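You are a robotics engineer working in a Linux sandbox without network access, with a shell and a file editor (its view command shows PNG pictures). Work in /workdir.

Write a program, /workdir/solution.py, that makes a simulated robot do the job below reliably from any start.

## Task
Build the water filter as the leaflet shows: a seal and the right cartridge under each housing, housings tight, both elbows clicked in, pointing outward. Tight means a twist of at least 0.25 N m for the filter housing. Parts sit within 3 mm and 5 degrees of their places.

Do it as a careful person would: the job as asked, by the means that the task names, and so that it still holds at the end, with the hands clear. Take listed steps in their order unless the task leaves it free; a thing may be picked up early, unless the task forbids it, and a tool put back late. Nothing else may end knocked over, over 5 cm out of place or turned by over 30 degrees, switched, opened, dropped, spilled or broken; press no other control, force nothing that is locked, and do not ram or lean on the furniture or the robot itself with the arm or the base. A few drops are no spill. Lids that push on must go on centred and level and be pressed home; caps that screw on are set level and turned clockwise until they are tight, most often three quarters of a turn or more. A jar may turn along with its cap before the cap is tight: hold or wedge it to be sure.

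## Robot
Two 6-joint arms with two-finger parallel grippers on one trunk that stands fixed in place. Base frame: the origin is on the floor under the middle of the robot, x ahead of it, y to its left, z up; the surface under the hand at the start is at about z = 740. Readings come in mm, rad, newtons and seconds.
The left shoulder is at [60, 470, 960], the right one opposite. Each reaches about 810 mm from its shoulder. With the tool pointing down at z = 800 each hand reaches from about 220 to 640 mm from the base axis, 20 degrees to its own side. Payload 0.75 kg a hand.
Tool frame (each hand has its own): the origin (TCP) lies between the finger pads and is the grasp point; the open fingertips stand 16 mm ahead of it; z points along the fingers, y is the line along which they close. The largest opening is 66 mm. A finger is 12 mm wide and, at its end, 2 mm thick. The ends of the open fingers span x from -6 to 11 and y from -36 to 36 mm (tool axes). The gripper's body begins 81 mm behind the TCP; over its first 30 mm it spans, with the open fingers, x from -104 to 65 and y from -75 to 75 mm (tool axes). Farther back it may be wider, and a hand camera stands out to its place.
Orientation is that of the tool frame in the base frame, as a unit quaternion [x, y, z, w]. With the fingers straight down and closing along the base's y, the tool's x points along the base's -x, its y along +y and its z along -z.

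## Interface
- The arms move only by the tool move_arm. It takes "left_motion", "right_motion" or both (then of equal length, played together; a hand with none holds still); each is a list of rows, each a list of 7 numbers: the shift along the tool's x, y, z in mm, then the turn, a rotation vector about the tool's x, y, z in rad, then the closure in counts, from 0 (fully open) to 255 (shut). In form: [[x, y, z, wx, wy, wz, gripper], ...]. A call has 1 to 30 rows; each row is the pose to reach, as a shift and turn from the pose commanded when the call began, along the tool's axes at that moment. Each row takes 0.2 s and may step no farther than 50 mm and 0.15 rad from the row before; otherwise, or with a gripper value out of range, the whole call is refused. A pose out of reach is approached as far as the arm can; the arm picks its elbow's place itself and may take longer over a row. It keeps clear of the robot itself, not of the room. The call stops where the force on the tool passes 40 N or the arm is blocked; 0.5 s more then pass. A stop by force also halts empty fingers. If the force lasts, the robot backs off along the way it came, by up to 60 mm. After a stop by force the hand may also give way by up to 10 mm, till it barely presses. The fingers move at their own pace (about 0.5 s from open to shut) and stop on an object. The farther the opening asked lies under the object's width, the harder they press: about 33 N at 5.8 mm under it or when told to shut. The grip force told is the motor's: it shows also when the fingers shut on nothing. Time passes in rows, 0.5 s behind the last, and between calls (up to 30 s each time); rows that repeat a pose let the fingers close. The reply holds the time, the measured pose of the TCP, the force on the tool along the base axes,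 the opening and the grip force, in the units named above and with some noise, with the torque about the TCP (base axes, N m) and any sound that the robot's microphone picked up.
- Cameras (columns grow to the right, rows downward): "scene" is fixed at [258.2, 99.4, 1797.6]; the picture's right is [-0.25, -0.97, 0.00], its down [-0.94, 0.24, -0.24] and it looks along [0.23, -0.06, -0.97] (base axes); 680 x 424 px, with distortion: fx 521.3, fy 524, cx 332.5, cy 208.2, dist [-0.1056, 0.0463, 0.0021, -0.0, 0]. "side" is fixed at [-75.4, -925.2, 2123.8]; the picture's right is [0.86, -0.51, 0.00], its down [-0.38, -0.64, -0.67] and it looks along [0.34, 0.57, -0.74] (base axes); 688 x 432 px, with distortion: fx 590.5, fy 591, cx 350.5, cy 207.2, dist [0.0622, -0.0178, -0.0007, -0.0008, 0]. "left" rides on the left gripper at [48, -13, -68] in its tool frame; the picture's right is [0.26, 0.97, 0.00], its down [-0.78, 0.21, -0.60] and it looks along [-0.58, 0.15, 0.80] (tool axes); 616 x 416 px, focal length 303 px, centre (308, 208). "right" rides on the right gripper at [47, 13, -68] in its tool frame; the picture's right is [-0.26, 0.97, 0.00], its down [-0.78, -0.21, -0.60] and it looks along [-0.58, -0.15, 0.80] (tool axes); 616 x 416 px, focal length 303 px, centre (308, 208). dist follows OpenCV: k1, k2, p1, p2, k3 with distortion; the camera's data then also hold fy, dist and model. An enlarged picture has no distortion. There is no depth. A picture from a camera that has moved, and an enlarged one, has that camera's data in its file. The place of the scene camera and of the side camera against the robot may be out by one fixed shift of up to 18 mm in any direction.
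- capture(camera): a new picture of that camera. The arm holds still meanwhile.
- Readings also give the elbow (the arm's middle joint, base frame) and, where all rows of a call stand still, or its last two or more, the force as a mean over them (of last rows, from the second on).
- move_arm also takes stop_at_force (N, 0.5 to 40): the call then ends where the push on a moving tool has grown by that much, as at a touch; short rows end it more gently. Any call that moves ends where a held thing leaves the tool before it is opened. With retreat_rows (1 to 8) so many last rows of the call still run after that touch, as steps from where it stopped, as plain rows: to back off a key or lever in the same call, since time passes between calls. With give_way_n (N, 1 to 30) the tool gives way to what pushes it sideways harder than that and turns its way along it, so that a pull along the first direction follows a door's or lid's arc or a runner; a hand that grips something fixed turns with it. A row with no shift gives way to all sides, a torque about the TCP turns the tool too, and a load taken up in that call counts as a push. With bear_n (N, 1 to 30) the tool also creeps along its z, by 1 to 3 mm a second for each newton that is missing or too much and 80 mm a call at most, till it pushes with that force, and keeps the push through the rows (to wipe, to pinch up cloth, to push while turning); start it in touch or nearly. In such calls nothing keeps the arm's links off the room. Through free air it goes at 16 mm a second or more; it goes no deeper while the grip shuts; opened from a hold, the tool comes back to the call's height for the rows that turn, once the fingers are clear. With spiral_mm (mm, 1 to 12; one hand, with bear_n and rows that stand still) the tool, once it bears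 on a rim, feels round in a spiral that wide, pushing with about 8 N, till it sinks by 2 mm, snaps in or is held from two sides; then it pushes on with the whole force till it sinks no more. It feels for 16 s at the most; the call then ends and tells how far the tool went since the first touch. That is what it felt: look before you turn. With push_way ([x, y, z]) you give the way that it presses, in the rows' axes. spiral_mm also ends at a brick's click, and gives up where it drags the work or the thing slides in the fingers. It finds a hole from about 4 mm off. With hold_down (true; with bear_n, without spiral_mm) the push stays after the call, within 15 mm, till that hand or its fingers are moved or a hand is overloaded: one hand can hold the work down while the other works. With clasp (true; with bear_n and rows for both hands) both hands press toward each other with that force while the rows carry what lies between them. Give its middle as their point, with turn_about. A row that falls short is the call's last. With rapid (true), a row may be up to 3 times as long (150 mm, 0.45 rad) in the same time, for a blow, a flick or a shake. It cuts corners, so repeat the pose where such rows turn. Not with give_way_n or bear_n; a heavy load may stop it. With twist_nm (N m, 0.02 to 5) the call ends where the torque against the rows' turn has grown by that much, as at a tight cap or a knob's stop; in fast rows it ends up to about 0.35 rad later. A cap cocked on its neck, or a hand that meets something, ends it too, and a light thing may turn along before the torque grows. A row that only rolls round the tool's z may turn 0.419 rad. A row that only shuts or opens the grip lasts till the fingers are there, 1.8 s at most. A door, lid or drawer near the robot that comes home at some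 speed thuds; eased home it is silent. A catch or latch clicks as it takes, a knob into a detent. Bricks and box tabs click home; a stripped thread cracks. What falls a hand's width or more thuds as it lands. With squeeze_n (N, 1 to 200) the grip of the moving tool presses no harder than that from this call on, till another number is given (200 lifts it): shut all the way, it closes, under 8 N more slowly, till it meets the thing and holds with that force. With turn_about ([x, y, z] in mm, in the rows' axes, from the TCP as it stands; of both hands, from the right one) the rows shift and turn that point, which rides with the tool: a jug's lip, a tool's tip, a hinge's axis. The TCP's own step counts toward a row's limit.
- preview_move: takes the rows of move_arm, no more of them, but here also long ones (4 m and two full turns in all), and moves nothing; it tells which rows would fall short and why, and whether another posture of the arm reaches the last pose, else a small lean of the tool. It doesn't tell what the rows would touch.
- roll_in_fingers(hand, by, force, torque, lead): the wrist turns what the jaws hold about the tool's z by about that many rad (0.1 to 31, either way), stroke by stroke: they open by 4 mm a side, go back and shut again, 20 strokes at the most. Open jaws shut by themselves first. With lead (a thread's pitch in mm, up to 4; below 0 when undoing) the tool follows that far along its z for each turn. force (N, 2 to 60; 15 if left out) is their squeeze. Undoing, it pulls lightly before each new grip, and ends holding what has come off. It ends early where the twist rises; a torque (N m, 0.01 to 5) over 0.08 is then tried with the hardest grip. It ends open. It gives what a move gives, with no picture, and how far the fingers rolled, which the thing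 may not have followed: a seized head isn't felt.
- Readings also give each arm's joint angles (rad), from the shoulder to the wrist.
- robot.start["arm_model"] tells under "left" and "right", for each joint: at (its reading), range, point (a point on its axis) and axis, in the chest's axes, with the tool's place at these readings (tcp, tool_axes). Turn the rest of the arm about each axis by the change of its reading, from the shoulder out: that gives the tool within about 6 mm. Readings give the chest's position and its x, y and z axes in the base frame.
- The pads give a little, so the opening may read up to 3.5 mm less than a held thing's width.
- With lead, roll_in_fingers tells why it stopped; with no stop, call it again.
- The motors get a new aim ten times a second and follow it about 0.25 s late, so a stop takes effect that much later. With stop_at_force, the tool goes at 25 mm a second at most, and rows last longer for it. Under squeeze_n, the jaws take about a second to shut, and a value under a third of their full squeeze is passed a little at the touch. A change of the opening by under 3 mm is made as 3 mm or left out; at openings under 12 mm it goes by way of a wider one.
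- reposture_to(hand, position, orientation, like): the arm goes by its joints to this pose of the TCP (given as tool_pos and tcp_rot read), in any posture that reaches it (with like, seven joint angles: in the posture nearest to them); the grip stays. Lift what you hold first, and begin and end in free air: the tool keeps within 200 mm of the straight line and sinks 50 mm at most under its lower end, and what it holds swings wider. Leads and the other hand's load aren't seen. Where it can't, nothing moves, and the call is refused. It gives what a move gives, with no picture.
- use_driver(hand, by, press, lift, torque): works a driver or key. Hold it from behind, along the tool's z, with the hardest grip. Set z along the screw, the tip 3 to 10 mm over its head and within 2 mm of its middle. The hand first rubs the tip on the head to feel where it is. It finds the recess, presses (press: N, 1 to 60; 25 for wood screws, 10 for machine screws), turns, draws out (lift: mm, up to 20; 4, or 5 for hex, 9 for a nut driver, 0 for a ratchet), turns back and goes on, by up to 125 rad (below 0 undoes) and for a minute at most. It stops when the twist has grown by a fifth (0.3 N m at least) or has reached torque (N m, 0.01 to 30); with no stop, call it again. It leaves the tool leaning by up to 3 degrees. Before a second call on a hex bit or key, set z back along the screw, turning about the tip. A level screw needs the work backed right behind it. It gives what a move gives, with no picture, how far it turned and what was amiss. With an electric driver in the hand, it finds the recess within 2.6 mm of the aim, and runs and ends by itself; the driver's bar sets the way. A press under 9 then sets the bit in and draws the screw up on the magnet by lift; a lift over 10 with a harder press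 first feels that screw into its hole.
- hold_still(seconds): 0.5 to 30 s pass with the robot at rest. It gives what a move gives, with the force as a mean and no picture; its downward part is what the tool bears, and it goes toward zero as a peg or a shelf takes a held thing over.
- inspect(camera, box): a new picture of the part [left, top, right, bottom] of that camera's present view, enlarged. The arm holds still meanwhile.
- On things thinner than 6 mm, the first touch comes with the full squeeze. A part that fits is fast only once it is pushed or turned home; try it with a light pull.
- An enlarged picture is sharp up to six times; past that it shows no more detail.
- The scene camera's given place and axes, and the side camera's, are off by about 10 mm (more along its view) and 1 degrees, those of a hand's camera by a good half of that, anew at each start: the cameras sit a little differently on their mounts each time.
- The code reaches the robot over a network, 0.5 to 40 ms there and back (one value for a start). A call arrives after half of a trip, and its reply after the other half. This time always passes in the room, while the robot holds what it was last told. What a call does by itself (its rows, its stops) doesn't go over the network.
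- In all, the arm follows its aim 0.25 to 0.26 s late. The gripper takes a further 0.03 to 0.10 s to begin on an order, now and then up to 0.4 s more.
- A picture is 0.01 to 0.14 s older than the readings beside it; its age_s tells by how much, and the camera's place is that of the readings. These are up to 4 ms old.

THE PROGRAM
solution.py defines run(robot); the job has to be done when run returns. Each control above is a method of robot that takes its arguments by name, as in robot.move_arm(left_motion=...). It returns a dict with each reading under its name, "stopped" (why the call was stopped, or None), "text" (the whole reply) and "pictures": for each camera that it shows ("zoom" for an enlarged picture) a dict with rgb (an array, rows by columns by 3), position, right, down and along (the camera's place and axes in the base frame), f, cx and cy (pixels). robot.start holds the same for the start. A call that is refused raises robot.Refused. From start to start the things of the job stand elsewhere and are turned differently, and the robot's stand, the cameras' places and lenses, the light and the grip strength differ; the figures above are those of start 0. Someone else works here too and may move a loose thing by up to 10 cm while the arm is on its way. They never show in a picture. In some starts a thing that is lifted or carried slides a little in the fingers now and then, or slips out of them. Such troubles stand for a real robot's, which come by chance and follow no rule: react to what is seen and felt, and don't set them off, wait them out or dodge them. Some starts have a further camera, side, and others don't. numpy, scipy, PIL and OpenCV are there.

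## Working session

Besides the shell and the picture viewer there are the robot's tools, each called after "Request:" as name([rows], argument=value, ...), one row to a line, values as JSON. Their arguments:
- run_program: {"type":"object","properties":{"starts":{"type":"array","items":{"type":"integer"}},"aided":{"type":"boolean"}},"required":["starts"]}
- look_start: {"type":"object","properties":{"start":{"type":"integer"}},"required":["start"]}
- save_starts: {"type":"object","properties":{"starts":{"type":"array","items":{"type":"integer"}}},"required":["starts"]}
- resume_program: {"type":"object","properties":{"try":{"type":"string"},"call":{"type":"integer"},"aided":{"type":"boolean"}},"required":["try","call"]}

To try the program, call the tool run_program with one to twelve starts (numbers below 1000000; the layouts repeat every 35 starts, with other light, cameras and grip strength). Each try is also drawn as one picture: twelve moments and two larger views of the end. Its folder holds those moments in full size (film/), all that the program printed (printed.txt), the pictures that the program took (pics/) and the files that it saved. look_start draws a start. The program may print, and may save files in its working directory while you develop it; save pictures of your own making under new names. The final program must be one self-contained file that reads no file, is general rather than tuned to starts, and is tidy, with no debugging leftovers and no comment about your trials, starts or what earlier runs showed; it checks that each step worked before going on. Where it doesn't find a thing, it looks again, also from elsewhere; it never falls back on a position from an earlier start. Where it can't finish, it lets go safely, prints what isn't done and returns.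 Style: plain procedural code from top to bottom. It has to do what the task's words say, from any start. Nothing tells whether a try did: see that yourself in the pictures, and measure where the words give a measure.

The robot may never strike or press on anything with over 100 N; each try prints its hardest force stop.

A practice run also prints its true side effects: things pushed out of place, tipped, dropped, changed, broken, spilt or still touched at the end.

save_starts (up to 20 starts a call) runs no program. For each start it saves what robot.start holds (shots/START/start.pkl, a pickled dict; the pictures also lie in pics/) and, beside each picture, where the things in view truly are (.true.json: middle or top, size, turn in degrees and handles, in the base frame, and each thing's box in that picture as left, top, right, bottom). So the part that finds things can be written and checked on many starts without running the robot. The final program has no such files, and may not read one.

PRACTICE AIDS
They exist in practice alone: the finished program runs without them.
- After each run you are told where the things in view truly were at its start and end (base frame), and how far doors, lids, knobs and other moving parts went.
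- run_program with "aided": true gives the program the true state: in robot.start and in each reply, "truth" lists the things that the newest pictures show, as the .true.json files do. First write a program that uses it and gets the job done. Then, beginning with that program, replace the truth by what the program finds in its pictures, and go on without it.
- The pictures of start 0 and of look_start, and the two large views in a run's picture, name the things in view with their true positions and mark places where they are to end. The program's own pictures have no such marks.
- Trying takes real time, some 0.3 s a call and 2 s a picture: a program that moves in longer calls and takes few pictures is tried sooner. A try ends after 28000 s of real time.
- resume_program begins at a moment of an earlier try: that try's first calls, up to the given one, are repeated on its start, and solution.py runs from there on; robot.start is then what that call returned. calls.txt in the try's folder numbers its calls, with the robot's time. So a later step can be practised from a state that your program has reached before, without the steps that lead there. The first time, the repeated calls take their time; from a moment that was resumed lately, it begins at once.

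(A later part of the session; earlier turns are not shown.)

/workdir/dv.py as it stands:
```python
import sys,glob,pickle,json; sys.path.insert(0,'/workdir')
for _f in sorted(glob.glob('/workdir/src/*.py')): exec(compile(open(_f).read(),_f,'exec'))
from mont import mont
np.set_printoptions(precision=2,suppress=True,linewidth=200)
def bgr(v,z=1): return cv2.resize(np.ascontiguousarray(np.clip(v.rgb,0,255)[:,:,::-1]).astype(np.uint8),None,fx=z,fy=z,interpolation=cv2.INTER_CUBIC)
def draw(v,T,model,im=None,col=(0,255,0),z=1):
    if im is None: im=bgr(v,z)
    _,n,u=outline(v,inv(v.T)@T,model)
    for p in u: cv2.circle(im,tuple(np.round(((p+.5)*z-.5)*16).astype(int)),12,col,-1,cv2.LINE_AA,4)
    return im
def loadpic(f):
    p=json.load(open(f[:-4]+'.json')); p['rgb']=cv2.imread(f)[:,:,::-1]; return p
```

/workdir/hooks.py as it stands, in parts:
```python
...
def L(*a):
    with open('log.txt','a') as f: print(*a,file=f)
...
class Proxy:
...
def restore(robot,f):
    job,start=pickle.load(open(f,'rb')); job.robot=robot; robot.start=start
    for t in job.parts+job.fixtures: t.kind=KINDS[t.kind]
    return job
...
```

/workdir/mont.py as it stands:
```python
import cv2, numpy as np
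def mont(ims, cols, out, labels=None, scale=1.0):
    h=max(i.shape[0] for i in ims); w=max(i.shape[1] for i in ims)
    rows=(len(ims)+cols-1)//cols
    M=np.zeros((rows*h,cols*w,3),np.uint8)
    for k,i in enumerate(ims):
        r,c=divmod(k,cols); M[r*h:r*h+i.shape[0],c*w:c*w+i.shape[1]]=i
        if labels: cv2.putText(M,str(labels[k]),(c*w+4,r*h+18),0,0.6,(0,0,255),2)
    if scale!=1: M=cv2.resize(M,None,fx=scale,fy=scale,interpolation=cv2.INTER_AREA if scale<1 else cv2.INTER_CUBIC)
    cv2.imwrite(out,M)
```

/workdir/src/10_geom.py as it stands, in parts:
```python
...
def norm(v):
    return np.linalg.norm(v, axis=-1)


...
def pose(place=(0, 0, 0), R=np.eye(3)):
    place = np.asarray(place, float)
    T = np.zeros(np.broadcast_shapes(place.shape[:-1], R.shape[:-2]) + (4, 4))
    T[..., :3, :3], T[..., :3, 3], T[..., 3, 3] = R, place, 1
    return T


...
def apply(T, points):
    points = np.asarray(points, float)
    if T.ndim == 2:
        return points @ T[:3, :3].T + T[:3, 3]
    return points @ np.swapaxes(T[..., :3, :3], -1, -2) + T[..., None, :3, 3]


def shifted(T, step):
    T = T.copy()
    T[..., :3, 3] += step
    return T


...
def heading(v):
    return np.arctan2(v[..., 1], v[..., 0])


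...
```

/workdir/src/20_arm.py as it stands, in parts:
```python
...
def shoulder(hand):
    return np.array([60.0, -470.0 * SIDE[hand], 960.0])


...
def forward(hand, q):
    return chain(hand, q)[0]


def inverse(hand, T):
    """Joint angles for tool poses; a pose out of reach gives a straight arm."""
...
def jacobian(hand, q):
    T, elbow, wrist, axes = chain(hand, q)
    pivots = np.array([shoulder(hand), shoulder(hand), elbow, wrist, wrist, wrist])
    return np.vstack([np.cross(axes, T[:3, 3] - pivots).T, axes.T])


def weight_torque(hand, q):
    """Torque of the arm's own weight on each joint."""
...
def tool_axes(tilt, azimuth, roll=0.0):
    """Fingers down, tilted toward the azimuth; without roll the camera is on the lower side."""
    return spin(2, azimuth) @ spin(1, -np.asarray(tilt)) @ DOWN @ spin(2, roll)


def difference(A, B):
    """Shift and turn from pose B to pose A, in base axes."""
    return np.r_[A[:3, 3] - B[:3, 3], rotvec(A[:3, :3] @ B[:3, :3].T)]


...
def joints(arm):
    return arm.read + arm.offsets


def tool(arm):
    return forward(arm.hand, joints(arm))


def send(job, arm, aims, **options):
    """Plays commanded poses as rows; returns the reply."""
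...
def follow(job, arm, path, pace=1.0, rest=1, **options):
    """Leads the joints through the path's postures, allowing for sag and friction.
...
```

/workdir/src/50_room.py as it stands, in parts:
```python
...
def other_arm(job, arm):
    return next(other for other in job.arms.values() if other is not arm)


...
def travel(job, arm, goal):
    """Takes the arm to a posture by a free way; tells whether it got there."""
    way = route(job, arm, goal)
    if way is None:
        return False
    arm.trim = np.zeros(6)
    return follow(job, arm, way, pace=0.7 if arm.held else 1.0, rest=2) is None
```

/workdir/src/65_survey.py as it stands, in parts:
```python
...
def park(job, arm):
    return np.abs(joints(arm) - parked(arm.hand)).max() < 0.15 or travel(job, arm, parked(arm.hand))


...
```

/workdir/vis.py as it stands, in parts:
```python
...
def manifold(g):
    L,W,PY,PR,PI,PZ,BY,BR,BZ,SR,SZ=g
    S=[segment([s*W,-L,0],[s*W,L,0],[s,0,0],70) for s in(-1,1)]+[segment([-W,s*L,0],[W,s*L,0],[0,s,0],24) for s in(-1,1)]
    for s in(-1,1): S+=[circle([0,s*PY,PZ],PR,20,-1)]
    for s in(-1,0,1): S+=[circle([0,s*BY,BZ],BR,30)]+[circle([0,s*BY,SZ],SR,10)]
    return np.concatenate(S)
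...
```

```bash
cd /workdir && cat runs/014_start0/log.txt
```

```text
  settle c7 False [ 1.01  1.1   3.16  0.15 -0.35  0.13]
d8 32 err [-0.65  0.47 -2.43  0.04  0.14  0.07] qerr [ 0.5  2.7  2.8  3.  -4.3 -1.7] [ 1.  1.  1. -1. -1. -1.] [1.6 2.1 3.6]
d8 24 err [-1.21  0.46 -2.86  0.14  0.1   0.15] qerr [  0.9  -0.1  10.1   4.3 -10.3  -3.6] [ 1.  1.  1.  1. -1. -1.] [-0.5  0.4  3.3]
d8 16 err [-1.58 -0.13 -2.48  0.01  0.23  0.24] qerr [ 0.4 -0.8  9.4  5.1 -5.7 -5.6] [ 1.  1.  1.  1. -1. -1.] [1.4 0.8 3.9]
d8 8 err [-1.61 -0.29 -2.77  0.08  0.18  0.3 ] qerr [ 0.  -2.  13.2  6.2 -9.5 -7.8] [ 1.  1.  1.  1. -1. -1.] [2.2 1.2 3. ]
d8 0 err [-0.45 -1.64 -2.29 -0.21 -0.14 -0.24] qerr [  0.6  -4.2  15.6  -6.2 -10.8   5.6] [ 1.  1.  1.  1. -1. -1.] [0.4 2.3 3.4]
hold err [-0.52 -0.84 -1.49  0.01 -0.   -0.29] qerr [ 0.3 -3.4 11.8 -1.6 -8.9  5.3] [ 1. -1.  1. -1. -1.  1.] [2.2 1.4 0.2]
hold err [-0.42 -0.93 -1.49 -0.   -0.02 -0.26] qerr [ 0.  -3.4 11.8 -1.5 -8.9  4.4] [ 1. -1.  1. -1. -1.  1.] [ 3.2  1.4 -0.1]
u8 8 err [ 1.66  1.02  7.31  0.61 -0.61 -0.34] qerr [ -0.  -12.5   2.4  -2.6  -5.6   6.4] [ 1. -1.  1. -1.  1.  1.] [ 6.9  7.3 -3.9]
u8 16 err [ 0.71  0.85  6.64  0.7  -0.57  0.03] qerr [ -0.3 -15.2  10.2   2.2 -10.7  -2.4] [ 1. -1. -1. -1.  1.  1.] [ 0.9 -0.5 -5.3]
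u8 24 err [ 0.29 -0.22  7.24  0.71 -0.6  -0.06] qerr [ -0.8 -21.5  20.3   1.5 -14.9  -1.4] [ 1. -1. -1.  1.  1.  1.] [ 0.3  0.  -5.4]
u8 32 err [ 2.3   1.29 10.75  1.06 -0.98 -0.15] qerr [ -1.2 -20.1   7.5   0.3 -12.8   0.3] [ 1. -1.  1.  1.  1.  1.] [ 4.5  3.9 -4.5]
u8 40 err [ 1.94  0.7   7.5   0.85 -0.79 -0.27] qerr [ -1.1 -15.9   9.3  -0.6 -14.    2.7] [-1. -1. -1.  1.  1.  1.] [ 0.7  1.  -4.8]
d3 37 err [ 1.32  0.09  6.    0.32 -0.46 -0.02] qerr [-0.9 -8.8 -1.4 -2.1  0.7 -0.1] [-1. -1.  1.  1. -1.  1.] [ 6.6  7.5 -2.6]
d3 34 err [ 0.64  1.03  3.01  0.53 -0.26 -0.07] qerr [-0.4 -5.5  2.8  3.3 -7.1 -0.4] [-1. -1.  1. -1. -1. -1.] [10.1 11.3 -0.3]
d3 31 err [-0.36  0.36 -0.36  0.27 -0.01 -0.01] qerr [-0.1 -2.9  7.7  3.7 -8.3 -1.3] [-1. -1.  1.  1. -1. -1.] [ 9.2 10.1  1.1]
d3 28 err [-0.42  0.55 -1.54  0.27  0.1   0.01] qerr [-0.3  0.1  5.8  5.4 -7.9 -2.2] [-1. -1.  1.  1. -1. -1.] [ 9.2 10.6 -0.6]
d3 25 err [ 0.2   0.52  0.05  0.29 -0.14 -0.01] qerr [-0.1 -2.3  5.4  2.1 -8.5 -1.1] [-1.  1.  1.  1. -1. -1.] [-2.1 -2.5  1.7]
d3 22 err [-0.81 -0.14 -1.92  0.07  0.07  0.05] qerr [ 0.2 -1.5  9.5  2.5 -8.  -1.9] [-1.  1.  1.  1. -1. -1.] [1.2 1.5 3. ]
d3 19 err [-1.16 -0.43 -2.03  0.04  0.07  0.11] qerr [ 0.3 -3.2 12.9  2.7 -9.2 -3.1] [-1.  1.  1.  1. -1. -1.] [1.2 1.7 2.2]
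l [1, 0, 0] err [ 0.24  0.11  0.91  0.29 -0.14  0.09] qerr [-0.9 -4.3  6.4  3.2 -7.2 -3.9] [-1.  1.  1.  1. -1. -1.] [-2.9 -3.1  2.5]
l [2, 0, 0] err [ 1.91  0.74  3.13  0.57 -0.36  0.  ] qerr [-2.3 -4.1  0.   3.7 -7.3 -3.9] [-1.  1.  1.  1. -1. -1.] [-10.8 -11.5   1.2]
l [3, 0, 0] err [ 1.47 -0.6   0.28  0.32 -0.09 -0.09] qerr [-3.3 -2.1  4.3  3.9 -7.1 -3.2] [-1.  1. -1.  1. -1. -1.] [-12.  -12.   -0.3]
l [2, 0, 0] err [ 0.26 -0.7   0.3   0.27  0.01 -0.18] qerr [-1.9 -5.2  9.9  3.5 -8.  -0.1] [-1. -1.  1.  1. -1. -1.] [ 8.7 11.2 -0.8]
l [1, 0, 0] err [-0.16 -0.93  0.57  0.12 -0.21 -0.11] qerr [ -0.3  -8.5  15.2  -1.4 -10.9   0.9] [-1. -1.  1.  1. -1.  1.] [ 4.8  6.3 -2. ]
l [0, 0, 0] err [-0.65 -0.36  2.5   0.18 -0.31  0.01] qerr [  1.  -11.4  14.7  -1.8  -9.3   0.4] [ 1. -1.  1. -1. -1.  1.] [11.7 12.  -0.8]
l [0, 1, 0] err [-0.58  0.63  2.43  0.19 -0.3  -0.01] qerr [ 2.  -7.5  7.5 -2.2 -6.2  2.2] [ 1. -1.  1. -1. -1.  1.] [ 8.6  8.2 -2. ]
l [0, 2, 0] err [-0.42  1.82  2.46  0.29 -0.29 -0.04] qerr [ 2.9 -3.6  0.2 -1.4 -4.2  3.7] [ 1. -1.  1. -1. -1.  1.] [ 1.5 -0.1 -1.9]
l [0, 3, 0] err [-2.64 -1.51 -6.73 -0.27  0.52 -0.08] qerr [  0.6  -0.2  21.1   3.5 -11.5   0.6] [ 1. -1. -1. -1. -1.  1.] [ 0.4  1.1 -0.2]
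l [0, 2, 0] err [-0.73 -1.54 -1.76 -0.1   0.17 -0.17] qerr [-0.9 -3.9 12.7  0.6 -5.6  1.5] [ 1. -1.  1.  1. -1. -1.] [ 7.2 10.5 -0.1]
l [0, 1, 0] err [ 0.68 -0.69 -0.97  0.27 -0.4  -0.3 ] qerr [ -0.5  -7.1  18.7  -2.9 -20.1   3.8] [-1. -1.  1.  1. -1. -1.] [-3.4 -3.5 -1.2]
l [0, 0, 0] err [ 0.17 -2.11 -1.14  0.12 -0.27 -0.27] qerr [ -1.5 -10.8  25.6  -2.4 -19.7   2. ] [-1. -1.  1. -1. -1.  1.] [7.2 9.  0.7]
big 40 err [-1.1  -1.66  3.77  0.33 -0.32 -0.21] qerr [ -0.1 -21.5  30.   -0.8 -16.7   2.5] [-1. -1. -1. -1.  1.  1.] [ 8.8 10.9 -2.4]
big 0 err [-0.79  0.12 -2.52 -0.1   0.2   0.14] qerr [ 0.4  4.   0.2  2.3 -0.3 -2.7] [-1.  1.  1.  1. -1. -1.] [0.  1.3 3.7]
big 40 err [ 0.2   0.2   5.8   0.44 -0.37 -0.21] qerr [  0.2 -13.    7.4  -0.7  -4.9   3.8] [-1. -1. -1. -1.  1.  1.] [ 2.5  3.8 -4. ]
big 0 err [-1.2   0.19  0.37  0.19  0.   -0.03] qerr [ 1.1 -5.7 10.4  2.3 -7.1  0.5] [-1.  1.  1.  1. -1. -1.] [-2.3 -2.   3. ]
  settle c48 False [ 1.33  1.54  2.24  0.24 -0.45  0.06]
d8 32 err [ 0.76  0.01 -3.29 -0.09  0.14 -0.09] qerr [-0.7  8.5 -2.4  2.3 -3.2 -1.7] [ 1.  1.  1.  1. -1. -1.] [0.3 1.  3.7]
d8 24 err [ 0.25 -0.83 -3.95 -0.18  0.3   0.05] qerr [-2.4  8.4 -1.   6.7 -0.1 -8.9] [ 1.  1.  1.  1. -1. -1.] [1.3 1.1 3.7]
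d8 16 err [-0.18 -0.97 -4.24 -0.16  0.28  0.08] qerr [ -2.2   8.    1.3  10.7  -1.9 -13.3] [-1.  1.  1.  1. -1. -1.] [1.  1.6 3.8]
d8 8 err [ 0.39 -0.71 -4.38 -0.17  0.27  0.03] qerr [ -2.1   9.9  -1.6   8.   -1.5 -10. ] [-1.  1.  1.  1. -1. -1.] [1.  1.7 4.2]
d8 0 err [-0.19 -0.9  -3.97 -0.13  0.29  0.04] qerr [ -2.1   7.8   0.5  11.4  -1.2 -13.1] [-1.  1.  1.  1. -1. -1.] [0.8 0.8 3.7]
hold err [ 0.09 -0.64 -3.73 -0.1   0.26  0.04] qerr [ -2.    8.2  -0.7  11.5  -1.  -13. ] [-1.  1.  1.  1. -1. -1.] [0.9 2.  3.6]
hold err [ 0.11 -0.6  -3.34 -0.1   0.21  0.08] qerr [ -2.    7.3  -0.5  11.1  -1.  -13.3] [-1.  1.  1.  1. -1. -1.] [1.5 1.  3.5]
u8 8 err [ 1.16 -0.1   0.93  0.29 -0.25 -0.12] qerr [ -1.9  -0.9   0.9  12.9  -5.2 -12.2] [-1. -1. -1. -1.  1.  1.] [-0.6 -0.1 -6.1]
u8 16 err [ 0.39 -0.52 -0.38  0.15  0.03 -0.12] qerr [-2.   0.6  1.3  9.8 -2.  -8.2] [-1. -1. -1. -1.  1.  1.] [ 2.2  1.3 -5.2]
u8 24 err [ 1.5   0.11  0.71  0.25 -0.09 -0.2 ] qerr [-1.9  1.1 -2.8  6.3 -1.8 -3.5] [-1. -1. -1. -1.  1.  1.] [-0.2 -0.7 -5.8]
u8 32 err [ 1.27 -0.01  1.07  0.31 -0.21 -0.19] qerr [-1.8 -0.8 -0.   8.2 -4.9 -5.9] [-1. -1. -1. -1.  1.  1.] [ 0.2  0.1 -6.5]
u8 40 err [ 1.12 -0.9   1.59  0.19 -0.2  -0.32] qerr [-2.1 -3.4  1.5 -0.1 -3.5  2.9] [-1. -1. -1. -1.  1.  1.] [ 0.9 -0.4 -5.7]
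d3 37 err [-0.46 -0.58 -1.68  0.05  0.27 -0.13] qerr [-1.3  2.   2.2  6.9 -0.4 -3.7] [-1.  1.  1.  1. -1. -1.] [3.2 1.6 1.1]
d3 34 err [-0.82 -0.4  -3.64 -0.06  0.4   0.13] qerr [ -1.5   6.2   1.7  13.1   0.4 -13.7] [-1.  1.  1.  1. -1. -1.] [0.8 1.9 4.5]
d3 31 err [-1.14 -0.26 -3.69 -0.1   0.39  0.26] qerr [ -1.1   6.1   1.9  14.1   1.2 -16.6] [-1.  1.  1.  1. -1. -1.] [1.4 2.  3.9]
d3 28 err [-0.77  0.31 -4.44 -0.06  0.41  0.35] qerr [ -1.3   9.4  -0.6  19.4   1.1 -22.7] [-1.  1.  1.  1. -1. -1.] [1.6 1.8 3.7]
d3 25 err [-0.84  0.17 -4.16 -0.05  0.3   0.33] qerr [ -1.    8.1   1.3  19.3  -1.5 -23.1] [-1.  1.  1.  1. -1. -1.] [-0.1  1.2  3.8]
d3 22 err [-0.19 -0.94 -4.22 -0.02  0.27 -0.31] qerr [-1.1  7.1  3.6  7.2 -6.9 -2.9] [-1.  1.  1.  1. -1. -1.] [1.  1.6 3. ]
d3 19 err [-0.37 -1.25 -4.03 -0.04  0.23 -0.27] qerr [-1.4  5.9  5.   7.8 -7.2 -4.8] [-1.  1.  1.  1. -1. -1.] [0.6 0.5 2.8]
l [1, 0, 0] err [ 0.72 -1.12 -3.36 -0.01  0.16 -0.24] qerr [-2.6  6.9  1.2  7.6 -5.3 -5.8] [-1.  1.  1.  1. -1. -1.] [-0.8  0.4  3.6]
l [2, 0, 0] err [ 0.48 -1.91 -2.54  0.07  0.18 -0.36] qerr [-3.8  3.3  4.3  9.7 -5.3 -6.4] [-1.  1. -1.  1. -1. -1.] [-8.1 -3.8  2.1]
l [3, 0, 0] err [ 1.5  -2.33 -2.77 -0.13  0.11 -0.31] qerr [-4.8  5.4  0.6  0.8 -3.3 -1.1] [-1.  1. -1.  1. -1. -1.] [-7.8 -2.8  2.5]
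l [2, 0, 0] err [ 0.32 -1.69 -2.38  0.09  0.16 -0.27] qerr [-3.6  3.   4.3 11.8 -5.1 -9.3] [-1.  1.  1.  1. -1. -1.] [1.7 0.6 2.1]
l [1, 0, 0] err [-0.63 -1.51 -2.18  0.09  0.12 -0.23] qerr [-2.   0.8  7.7 11.6 -7.1 -8.9] [-1.  1.  1.  1. -1. -1.] [2.2 0.3 1.8]
l [0, 0, 0] err [-0.26 -1.8  -1.59 -0.02 -0.17 -0.37] qerr [ -0.7  -1.1   9.4  -0.1 -12.1   2.1] [-1. -1.  1.  1. -1. -1.] [ 6.1  4.5 -3.8]
l [0, 1, 0] err [ 0.22 -0.65 -1.01  0.07 -0.3   0.19] qerr [ -1.7   0.6   5.3  14.6  -8.8 -20.4] [ 1. -1.  1. -1. -1.  1.] [ 6.2  4.9 -3.4]
l [0, 2, 0] err [ 0.02 -0.21 -1.28 -0.01 -0.09  0.05] qerr [-0.3  2.   2.2  5.7 -4.8 -7.7] [ 1.  1.  1.  1. -1. -1.] [2.  1.6 1.9]
l [0, 3, 0] err [ 0.18 -0.03 -1.25 -0.05  0.    0.01] qerr [-0.1  2.9 -0.2  1.5 -2.1 -2.4] [ 1.  1.  1.  1. -1. -1.] [ 0.2 -0.1  2.7]
l [0, 2, 0] err [ 0.69 -1.16 -0.97  0.05  0.   -0.32] qerr [-2.1  1.2  2.3  1.7 -4.6  1.2] [-1.  1.  1.  1. -1. -1.] [-2.8 -2.5  0.9]
l [0, 1, 0] err [ 0.96 -1.47 -0.59  0.21 -0.16 -0.32] qerr [-3.3 -0.2  5.  11.  -8.7 -9. ] [-1.  1.  1.  1. -1. -1.] [-0.3  1.6  1.7]
l [0, 0, 0] err [ 0.59 -1.98 -0.44  0.39  0.13 -0.43] qerr [ -5.4  -1.4   6.   20.8  -5.  -14.9] [-1. -1.  1.  1. -1. -1.] [ 8.   5.5 -3.1]
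big 40 err [ 1.46 -1.46  1.93  0.1  -0.26 -0.52] qerr [-2.  -4.5  1.8 -9.4 -4.4 13.6] [-1. -1. -1. -1.  1.  1.] [-0.1 -0.1 -5.9]
big 0 err [-0.3  -0.47 -3.45  0.09  0.22 -0.19] qerr [ -1.    6.4   2.8  16.5  -5.8 -12.9] [-1.  1.  1.  1. -1. -1.] [ 0.8 -0.7  2.2]
big 40 err [ 0.31 -0.94  1.69  0.19 -0.38 -0.  ] qerr [-1.8 -5.7  6.   6.8 -6.8 -9.3] [-1. -1. -1. -1.  1.  1.] [-0.3 -0.5 -5.5]
big 0 err [ 0.36 -1.57 -2.36 -0.03 -0.17 -0.35] qerr [ -1.1   2.6   6.4   4.4 -12.3  -2.9] [-1.  1.  1.  1. -1. -1.] [-1.8  0.   3.1]
```

```bash
cd /workdir && cat > t15.py <<'E'
from dv import *
rec=pickle.load(open('runs/014_start0/rec.pkl','rb'))
prev=None
for tag,q,order,read,t,F,Tq in rec:
    J=jacobian('right',read); tau=J.T@np.r_[np.array(F)*1e-3,Tq]
    lag=(order-read+GIVE*weight_torque('right',read))*1e3
    d=difference(forward('right',order),forward('right',read))
    print(f"{tag:14s} t{t:6.1f}",'dq',np.zeros(6) if prev is None else ((read-prev)*1e3).round(0),'lag',lag.round(1),'tau',tau.round(2),'d',d[:3].round(1), read.round(2) if tag=='hold' else '')
    prev=read
E
python t15.py
```

```text
d8 32          t 119.2 dq [0. 0. 0. 0. 0. 0.] lag [ 2.6 20.2 -4.9 -1.1  5.8 -6.5] tau [-0.01 -2.39 -1.82  0.24 -0.63  0.18] d [1.3 3.8 9.4] 
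d8 24          t 120.1 dq [ -0.  10.   6.  -0. -14.  -0.] lag [ 3.  17.4  2.4  3.2 -0.3 -8.4] tau [ 0.33 -1.93 -1.04  0.24 -0.06  0.1 ] d [0.4 4.3 9. ] 
d8 16          t 121.1 dq [  0.   9.  13.   0. -25.  -0.] lag [  2.5  16.7   1.7   4.    4.4 -10.3] tau [-0.41 -2.52 -1.68  0.06 -0.45  0.11] d [0.2 3.8 9.3] 
d8 8           t 122.0 dq [  0.  10.   7.  -0. -16.   0.] lag [  2.2  15.5   5.5   5.1   0.6 -12.6] tau [-0.63 -2.03 -1.55  0.01 -0.53  0.13] d [0.3 3.8 9. ] 
d8 0           t 123.0 dq [ -1.  11.   7.  13. -17. -15.] lag [ 2.7 13.3  7.8 -7.4 -0.7  0.9] tau [ 0.68 -2.29 -1.63  0.19 -0.5   0.06] d [1.6 2.6 9.6] 
hold           t 123.9 dq [ 0. -1.  4. -5. -2.  0.] lag [ 2.4 -2.9  4.  -5.8  1.1  9.5] tau [-0.36 -0.54 -0.83 -0.1  -0.59 -0.09] d [ 3.   4.4 21.1] [ 0.83  0.91  0.9   0.05  0.99 -0.28]
hold           t 124.8 dq [ 0.  0. -0. -0. -0.  1.] lag [ 2.2 -3.   4.  -5.7  1.2  8.6] tau [-0.84 -0.4  -0.87 -0.24 -0.67 -0.08] d [ 3.1  4.3 21.1] [ 0.83  0.91  0.9   0.05  0.99 -0.28]
u8 8           t 125.8 dq [ 0. -0. -0. -0. 15. -0.] lag [  2.1 -12.   -5.4  -6.8   6.7  10.7] tau [-0.12  1.12 -1.33 -0.05 -1.76 -0.09] d [ 4.7  5.8 29.8] 
u8 16          t 126.7 dq [  0.  -6. -19.  -6.  24.  11.] lag [  1.8 -14.7 -10.6  -2.    1.7   1.9] tau [-0.53  3.2   1.72 -0.18  0.18 -0.08] d [ 5.6  7.6 33.9] 
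u8 24          t 127.6 dq [  0.  -2. -22.  -0.  24.   1.] lag [  1.4 -20.9  -0.5   0.4  -2.6   2.8] tau [-0.04  3.28  1.78 -0.06  0.2  -0.08] d [ 4.5  6.6 34.6] 
u8 32          t 128.6 dq [ 0. -9. -0.  0. 18.  0.] lag [  1.  -19.5  -0.4  -0.9  -0.4   4.6] tau [-0.4   2.17  0.11 -0.24 -0.9  -0.12] d [ 4.4  5.7 33.3] 
u8 40          t 129.7 dq [ -0. -11. -17.  -0.  22.  -0.] lag [ -6.2 -15.3 -11.5  -1.8  -1.7   6.9] tau [ 0.12  2.83  1.36 -0.1  -0.   -0.06] d [ 9.1  3.9 34.9] 
d3 37          t 130.7 dq [ -0.  -5.  16.   2. -23.   2.] lag [-5.9 -8.3 -9.2 -3.2 10.7  4.2] tau [ 0.04  0.6  -1.56 -0.1  -1.84 -0.08] d [ 7.   1.6 28.7] 
d3 34          t 131.6 dq [-0. -1.  1. -5. -0. -0.] lag [-5.5 -5.1 -5.  -0.8  2.9 -5.2] tau [-0.09 -1.09 -3.39  0.11 -2.74  0.06] d [ 6.8  2.3 25.7] 
d3 31          t 132.5 dq [-0. -0.  0. -0. -7.  0.] lag [-5.2 -2.4 -0.1  2.6  1.8 -6. ] tau [-0.13 -1.82 -3.52  0.12 -2.53  0.05] d [ 5.5  2.  22.3] 
d3 28          t 133.5 dq [ 0. -0.  7. -1. -8.  0.] lag [-5.4  0.5 -1.9  4.3  2.1 -6.9] tau [ 0.02 -0.8  -3.02  0.12 -2.48  0.08] d [ 5.5  2.3 21.1] 
d3 25          t 134.6 dq [-0.  5.  5.  4. -7. -2.] lag [-5.2 15.2 -2.4  1.   1.6 -5.9] tau [-0.11 -0.67  0.26  0.07  0.58  0.08] d [ 5.3  1.3 11.9] 
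d3 22          t 135.6 dq [-0.  2.  1.  0. -8.  0.] lag [-4.8 16.   1.7  1.4  2.1 -6.7] tau [ 0.   -2.02 -1.49  0.11 -0.5   0.08] d [4.3 0.7 9.9] 
d3 19          t 136.5 dq [-0.  5.  1.  0. -6.  0.] lag [-4.8 14.3  5.2  1.6  0.8 -7.8] tau [ 0.04 -1.46 -1.16  0.13 -0.4   0.12] d [4.  0.5 9.8] 
l [1, 0, 0]    t 137.4 dq [-0.  5. -0. -0.  1. -0.] lag [-6.  13.2 -1.4  2.1  2.8 -8.7] tau [-0.05 -1.15  0.13  0.07  0.61  0.12] d [ 5.4  1.  12.8] 
l [2, 0, 0]    t 138.4 dq [ 0.  3. -0. -0.  3. -1.] lag [-7.4 13.3 -7.8  2.6  2.7 -8.7] tau [0.17 0.81 3.36 0.09 2.79 0.12] d [ 7.   1.6 15.1] 
l [3, 0, 0]    t 139.3 dq [ -0.   1. -11.   0.   3.  -2.] lag [ -8.4  15.4 -16.5   2.8   2.9  -8. ] tau [0.55 1.83 4.13 0.09 3.1  0.07] d [ 8.6  2.5 17. ] 
l [2, 0, 0]    t 140.3 dq [-0. -0.  1.  0. -2. -2.] lag [-7.  -4.7  2.1  2.4  2.  -4.9] tau [ 0.47 -0.82 -3.03  0.17 -2.47  0.09] d [ 6.4  1.3 23.1] 
l [1, 0, 0]    t 141.2 dq [-0. -0.  1.  5. -0.  0.] lag [-5.3 -8.   7.4 -2.6 -0.9  5.2] tau [ 0.36  0.35 -1.31  0.03 -1.45 -0.02] d [ 6.   1.1 23.3] 
l [0, 0, 0]    t 142.1 dq [ 0. -0.  7.  0. -5.  2.] lag [  3.1 -10.9   6.9  -6.    0.7   4.7] tau [-0.47 -1.12 -3.7  -0.04 -2.96 -0.02] d [ 2.4  4.3 25.2] 
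l [0, 1, 0]    t 143.1 dq [ 0. -0.  0. -0.  0. -0.] lag [ 4.2 -7.  -0.3 -6.4  3.8  6.4] tau [-0.57  0.08 -2.14 -0.12 -2.04 -0.05] d [ 2.5  5.3 25.2] 
l [0, 2, 0]    t 144.0 dq [ 0. -0.  0. -1.  1.  0.] lag [ 5.  -3.2 -7.6 -5.6  5.9  7.9] tau [-0.67  1.05  0.4  -0.21 -0.1  -0.07] d [ 2.6  6.5 25.2] 
l [0, 3, 0]    t 145.0 dq [  3.   0. -28.  -6.  11.   5.] lag [ 2.8  0.3  0.4 -0.6 -1.3  4.8] tau [ 0.34  0.14 -0.07 -0.05 -0.07 -0.1 ] d [ 2.4  5.3 20.9] 
l [0, 2, 0]    t 145.9 dq [ 0. -0. 16.  4. -9. -3.] lag [ 1.3 -3.4  4.9 -0.5  4.5 -3.2] tau [ 0.85 -1.07 -2.88  0.32 -2.22  0.11] d [ 2.   3.5 21. ] 
l [0, 1, 0]    t 146.8 dq [-2. -0.  1.  4. 11. -4.] lag [ -5.5  -6.6  10.9  -4.1 -10.1  -1. ] tau [-0.01  1.17  1.54  0.01  0.91  0.14] d [ 6.8  1.3 21.8] 
l [0, 0, 0]    t 147.8 dq [-0. -0.  0.  0. -4. -0.] lag [ -6.6 -10.3  17.8  -6.6  -9.6   6.3] tau [ 0.36 -1.48 -2.92  0.18 -2.08  0.  ] d [ 6.7 -0.4 21.5] 
big 40         t 149.7 dq [ -1.  -8. -40.  -4.  51.   5.] lag [ -5.1 -20.9   9.2  -4.9  -4.3   6.7] tau [ 0.49  0.39 -2.26  0.09 -2.4  -0.1 ] d [ 6.4  1.1 31.2] 
big 0          t 153.1 dq [  -1.   14.   90.    2. -116.   -5.] lag [-4.6 21.4 -7.6  1.2  9.8 -7.5] tau [ 0.57 -2.32 -1.45  0.21 -0.29 -0.01] d [4.6 1.3 9.3] 
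big 40         t 156.4 dq [  0. -22. -68.  -2. 104.   4.] lag [ -4.8 -12.5 -13.4  -4.8   7.5   8. ] tau [ 0.45  2.06  0.33  0.17 -0.65 -0.02] d [ 7.8  3.  33.2] 
big 0          t 159.7 dq [ -1.  32.  57.   2. -97.  -7.] lag [-4.  11.8  2.6  1.2  2.9 -4.3] tau [ 0.14 -1.55 -0.31  0.12  0.34  0.11] d [ 4.2  1.4 12.2] 
d8 32          t 167.9 dq [-216. -506.  889.  313. -617. -325.] lag [ 4.4 12.3  2.  -2.4 -1.4 -1.4] tau [ 0.29 -1.86 -1.43  0.17 -0.31  0.06] d [2.  3.8 6.9] 
d8 24          t 168.9 dq [  2.  16.   5.  19. -23. -17.] lag [ 2.7 12.2  3.4  1.9  1.8 -8.6] tau [ 0.03 -1.99 -1.76  0.11 -0.51  0.02] d [1.6 3.  6.2] 
d8 16          t 169.8 dq [ -0.  16.   3.  21. -18. -23.] lag [ -4.4  11.8   5.7   5.9  -0.  -13. ] tau [ 0.32 -2.03 -1.77  0.21 -0.43  0.07] d [ 3.6 -0.1  5.9] 
d8 8           t 170.8 dq [ -0.  15.   8.  31. -19. -33.] lag [-4.3 13.7  2.8  3.2  0.4 -9.7] tau [ 0.39 -2.31 -1.97  0.16 -0.51  0.02] d [4.3 0.2 5.7] 
d8 0           t 171.7 dq [ -0.  19.   2.  28. -19. -30.] lag [ -4.3  11.6   5.    6.6   0.7 -12.8] tau [ 0.02 -1.96 -1.53  0.18 -0.39  0.09] d [3.7 0.1 6.1] 
hold           t 172.6 dq [-0. -0.  1. -0. -0. -0.] lag [ -4.2  11.9   3.7   6.7   0.9 -12.7] tau [ 0.53 -2.02 -1.8   0.18 -0.44  0.04] d [4.  0.3 6.3] [ 0.62  0.47  1.81  0.46  0.29 -0.71]
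hold           t 173.6 dq [-0.  1. -0.  0.  0.  0.] lag [ -4.1  11.1   3.9   6.3   0.9 -13. ] tau [-0.09 -2.   -1.77  0.13 -0.55  0.03] d [4.  0.4 6.7] [ 0.62  0.47  1.81  0.46  0.29 -0.71]
u8 8           t 174.7 dq [ -0.  -9.  -6. -33.  23.  32.] lag [ -4.1 -14.1  -7.8   5.1  -1.   -2.9] tau [ 0.2   3.32  2.31 -0.13  0.73 -0.03] d [ 9.7  4.2 24.4] 
u8 16          t 175.7 dq [  0. -18.  -5. -25.  16.  26.] lag [ -4.2 -12.5  -7.3   2.    2.2   1.1] tau [-0.18  2.36  0.78 -0.09 -0.04 -0.02] d [ 8.7  3.5 23.2] 
u8 24          t 176.6 dq [ -0. -16.  -2. -22.  19.  22.] lag [ -4.1 -12.1 -11.4  -1.5   2.4   5.8] tau [-0.19  2.98  2.09 -0.21  0.5  -0.06] d [ 9.6  4.  24.4] 
u8 32          t 177.5 dq [ -0. -14.  -9. -25.  23.  27.] lag [ -3.9 -13.9  -8.7   0.4  -0.7   3.4] tau [-0.02  3.3   2.1  -0.13  0.49 -0.01] d [ 9.1  3.7 24.8] 
u8 40          t 178.5 dq [  0. -12.  -8. -12.  19.  14.] lag [ -4.3 -16.5  -7.2  -7.9   0.6  12.2] tau [-0.44  2.88  1.77 -0.21  0.34 -0.04] d [ 8.7  2.6 25.4] 
d3 37          t 179.6 dq [ -1.   0.   2.   1. -11.  -2.] lag [-3.4  5.9  6.6  2.1  1.5 -3.4] tau [-0.35 -0.75 -1.46  0.06 -0.58  0.02] d [3.1 0.1 8.5] 
d3 34          t 180.5 dq [ 0.  1.  3.  2. -8.  2.] lag [ -3.7  10.    6.1   8.4   2.3 -13.4] tau [ 0.57 -2.39 -2.05  0.17 -0.52 -0.01] d [2.8 0.3 6.5] 
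d3 31          t 181.5 dq [-0.  6.  2.  7. -8. -6.] lag [ -3.3   9.9   6.3   9.3   3.1 -16.3] tau [ 0.36 -2.18 -2.08  0.23 -0.62  0.06] d [2.5 0.4 6.5] 
d3 28          t 182.4 dq [ 0.  2.  5.  3. -7. -3.] lag [ -3.4  13.2   3.8  14.7   3.  -22.5] tau [ 0.22 -2.05 -1.99  0.15 -0.6   0.02] d [2.9 1.  5.7] 
d3 25          t 183.4 dq [-0.  7.  0.  9. -5. -9.] lag [ -3.1  11.9   5.7  14.6   0.4 -22.8] tau [ 0.53 -1.91 -1.39  0.18 -0.25  0.04] d [2.8 0.9 6. ] 
d3 22          t 184.3 dq [  0.   7.  -0.  21.  -2. -30.] lag [-3.3 10.9  8.1  2.4 -5.  -2.6] tau [ 0.34 -1.67 -1.57  0.14 -0.44  0.01] d [ 3.5 -0.1  6. ] 
d3 19          t 185.2 dq [ 0.  7.  1.  9. -7. -8.] lag [-3.5  9.7  9.5  3.  -5.4 -4.5] tau [ 0.   -1.43 -1.12  0.12 -0.26  0.06] d [ 3.4 -0.4  6.1] 
l [1, 0, 0]    t 186.2 dq [-0.  1.  0.  0. -0.  0.] lag [-4.8 10.6  5.6  2.8 -3.4 -5.5] tau [ 0.44 -1.75 -1.    0.15 -0.1   0.03] d [ 4.5 -0.3  6.8] 
l [2, 0, 0]    t 187.1 dq [-0.  6. -7. -2.  2. -0.] lag [-6.   7.2 -4.3  4.9 -3.5 -6.1] tau [ 0.97 -0.26  2.29  0.06  1.25  0.08] d [ 7.9  1.5 12.3] 
l [3, 0, 0]    t 188.1 dq [-0.  0. -0.  9. -0. -6.] lag [-7.   9.2 -8.  -4.1 -1.4 -0.8] tau [ 1.33 -0.54  1.88  0.11  1.16  0.06] d [ 8.9  1.  12.2] 
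l [2, 0, 0]    t 189.0 dq [  0.   0.   0. -11.  -0.   9.] lag [-5.7  6.9  8.8  7.  -3.2 -9.1] tau [-0.3  -1.26 -1.3   0.   -0.49 -0.03] d [ 4.1 -0.8  7.9] 
l [1, 0, 0]    t 189.9 dq [-0.  0.  0.  0.  0.  0.] lag [-4.1  4.6 12.1  6.8 -5.2 -8.6] tau [-0.54 -1.13 -1.29 -0.04 -0.53 -0.05] d [ 3.1 -0.7  8. ] 
l [0, 0, 0]    t 190.9 dq [  0.  -0.   2.  12.   3. -10.] lag [ -2.8 -14.2  13.8  -4.9 -10.3   2.4] tau [-0.19  1.16 -1.4   0.12 -0.93  0.06] d [ 4.7 -0.  17.7] 
l [0, 1, 0]    t 191.8 dq [  3.  -0.   2. -19.  -3.  28.] lag [  3.4 -12.5   9.6   6.8  -6.9 -11.1] tau [-0.04  0.91 -1.65  0.1  -1.    0.02] d [ 2.9  3.9 18.2] 
l [0, 2, 0]    t 192.8 dq [ 1.  0.  0.  5. -4. -7.] lag [ 4.8  5.9  6.6  0.9 -3.  -7.4] tau [-0.   -1.15 -1.43  0.12 -0.46  0.04] d [1.4 3.7 9. ] 
l [0, 3, 0]    t 193.7 dq [ 2.  1. -0.  0. -2.  0.] lag [ 4.9  6.7  4.2 -3.3 -0.3 -2.1] tau [-0.08 -1.32 -0.85  0.05 -0.16  0.01] d [1.6 3.9 9. ] 
l [0, 2, 0]    t 194.7 dq [-0.  0.  0.  4.  2. -9.] lag [-4.2  5.   6.7 -3.1 -2.8  1.5] tau [-0.06 -0.22  0.86 -0.11  0.38 -0.07] d [ 4.5 -0.3  9.3] 
l [0, 1, 0]    t 195.7 dq [-1. -0. -0. -5.  4.  5.] lag [-5.5  3.7  9.4  6.2 -6.9 -8.7] tau [ 0.79 -1.01 -0.87  0.05 -0.21 -0.08] d [ 4.7 -0.6  9.6] 
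l [0, 0, 0]    t 196.6 dq [ 0. -0.  2. -6. -4.  0.] lag [ -7.6 -14.5  10.4  16.   -3.1 -14.6] tau [-0.28  0.78 -2.17  0.08 -1.11 -0.  ] d [ 5.6 -0.3 18.8] 
big 40         t 198.6 dq [ -3. -37. -13. -29.  52.  35.] lag [ -4.1 -17.6  -6.9 -17.2  -0.3  22.9] tau [ 0.01  3.    2.01 -0.16  0.48 -0.05] d [ 9.1  2.  25.8] 
big 0          t 201.9 dq [  -1.   69.   27.  103.  -96. -110.] lag [ -3.2  10.2   7.2  11.7  -3.9 -12.6] tau [-0.57 -1.19 -0.83  0.03 -0.32  0.03] d [3.6 0.5 6.6] 
big 40         t 205.2 dq [   1.  -68.  -31. -119.   98.  133.] lag [ -4.  -18.8  -2.7  -1.   -2.6  -0. ] tau [-0.05  2.83  2.02 -0.22  0.51 -0.09] d [ 7.9  2.5 25.5] 
big 0          t 208.6 dq [  -1.   72.   27.  131.  -92. -143.] lag [ -3.2   6.4  10.8  -0.4 -10.5  -2.6] tau [ 0.6  -1.43 -0.49  0.08  0.07 -0.01] d [ 4.3 -0.5  7.8] 
```

```bash
cd /workdir && cat > solution.py <<'E'
import sys; sys.path.insert(0,'/workdir')
import hooks,dv
from hooks import *
from dv import *
dv.FRICTION[:]=np.array([4,14,6.5,2,1.2,5])*1e-3
def glideX(job,arm,start,goal,step,gain,fixed,rest):
    change=difference(goal,start); n=int(np.ceil(norm(change[:3])/step)); errs=[]
    dq=(inverse(arm.hand,goal)-inverse(arm.hand,start))/n
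    for t in np.arange(0,n+1)/n:
        T=shifted(start,t*change[:3]); q=inverse(arm.hand,T)
        d=q-joints(arm)
        if fixed==2:
            W=np.repeat([1.0,150.0],3); J=jacobian(arm.hand,joints(arm))*W[:,None]
            d=np.linalg.solve(J.T@J+70**2*np.eye(6),J.T@(difference(T,tool(arm))*W))
        way=np.where(np.abs(d)>.0008,np.sign(d),arm.way)
        if fixed==1: way=np.where(np.abs(dq)>.002,np.sign(dq),way)
        arm.way=way
        order=q-arm.offsets-GIVE*weight_torque(arm.hand,q)+dv.FRICTION*way+arm.trim
        a=inverse(arm.hand,arm.aim)
        send(job,arm,list(forward(arm.hand,np.array([(a+order)/2]+[order]*(1+rest)))))
        e=difference(T,tool(arm)); errs.append(e)
        W=np.repeat([1.0,150.0],3); J=jacobian(arm.hand,joints(arm))*W[:,None]
        arm.trim=arm.trim+np.linalg.solve(J.T@J+15**2*np.eye(6),J.T@(e*W*np.repeat([gain,gain/2],3)))
    return np.array(errs)
def run(robot):
    LIMIT[0]=700; robot=Proxy(robot); job=restore(robot,'/workdir/runs/012_start0/state_cal.pkl'); M=job.manifold.T
    res={}
    for hand,P,tl in (('right',[0,0,60],20),('right',[0,-148,60],35),('right',[130,-250,60],40),('right',[-150,-400,0],10),('left',[0,85,130],45),('left',[0,148,40],10)):
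        arm=job.arms[hand]; park(job,other_arm(job,arm))
        p=apply(M,P); T0=pose(p,tool_axes(np.radians(tl),heading(p-shoulder(hand))+.2))
        travel(job,arm,inverse(hand,shifted(T0,60*UP))); L(hand,P,joints(arm))
        for gain,fixed,rest in ((0,0,0),(.4,0,0),(.7,0,0),(.4,1,0),(.7,1,0),(.4,2,0),(.7,2,0),(.5,1,2)):
            arm.trim=np.zeros(6); follow(job,arm,[inverse(hand,shifted(T0,60*UP))])
            e=glideX(job,arm,shifted(T0,48*UP),T0,8,gain,fixed,rest); res.setdefault((gain,fixed,rest),[]).append(e)
            L('  ',gain,fixed,rest,'lat',norm(e[:,:2]).round(1),'z',e[:,2].round(1),'rot',np.degrees(norm(e[-3:,3:])).round(1))
    for k,e in res.items():
        e=np.array(e); L(k,'lat rms',np.sqrt((e[:,:,:2]**2).sum(-1).mean(0)),'z rms',np.sqrt((e[:,:,2]**2).mean(0)))
E
```

```text
(no output)
```

Request:
resume_program(try="012_start0", call=37)

```text
start 0: the program ran to its end; ended at 519 s after 393 calls; force stops 0; side effects: none; picture: runs/015_start0/film.png
truly, at the start (base frame, mm): seal ring middle [608.0, -218.0, 760.0], turned -101.0 degrees; sediment cartridge middle [345.0, 411.0, 791.0], turned 98.0 degrees; seal ring middle [590.0, -307.0, 760.0], turned -101.0 degrees; carbon cartridge middle [299.0, 122.0, 791.0], turned 134.0 degrees; seal ring middle [661.0, -274.0, 760.0], turned -101.0 degrees; softener cartridge middle [462.0, 309.0, 791.0], turned 166.0 degrees; filter housing middle [585.0, 73.0, 769.0], turned 110.0 degrees; filter housing middle [566.0, 261.0, 811.0], turned -72.0 degrees; filter housing middle [584.0, 397.0, 769.0], turned -106.0 degrees; red elbow middle [475.0, -287.0, 749.0], turned -68.0 degrees; blue elbow middle [454.0, -206.0, 750.0], turned 124.0 degrees;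 parts board middle [625.0, -300.0, 750.0], turned -101.0 degrees; leaflet middle [754.0, 63.0, 873.0], turned -88.0 degrees
truly, at the end (base frame, mm): seal ring middle [608.0, -218.0, 760.0], turned -101.0 degrees; sediment cartridge middle [345.0, 411.0, 791.0], turned 98.0 degrees; seal ring middle [590.0, -307.0, 760.0], turned -101.0 degrees; carbon cartridge middle [299.0, 122.0, 791.0], turned 134.0 degrees; seal ring middle [661.0, -274.0, 760.0], turned -101.0 degrees; softener cartridge middle [462.0, 309.0, 791.0], turned 166.0 degrees; filter housing middle [585.0, 73.0, 769.0], turned 110.0 degrees; filter housing middle [566.0, 261.0, 811.0], turned -72.0 degrees; filter housing middle [584.0, 397.0, 769.0], turned -106.0 degrees; red elbow middle [475.0, -287.0, 749.0], turned -68.0 degrees; blue elbow middle [454.0, -206.0, 750.0], turned 124.0 degrees; leaflet middle [754.0, 63.0, 873.0], turned -88.0 degrees
```

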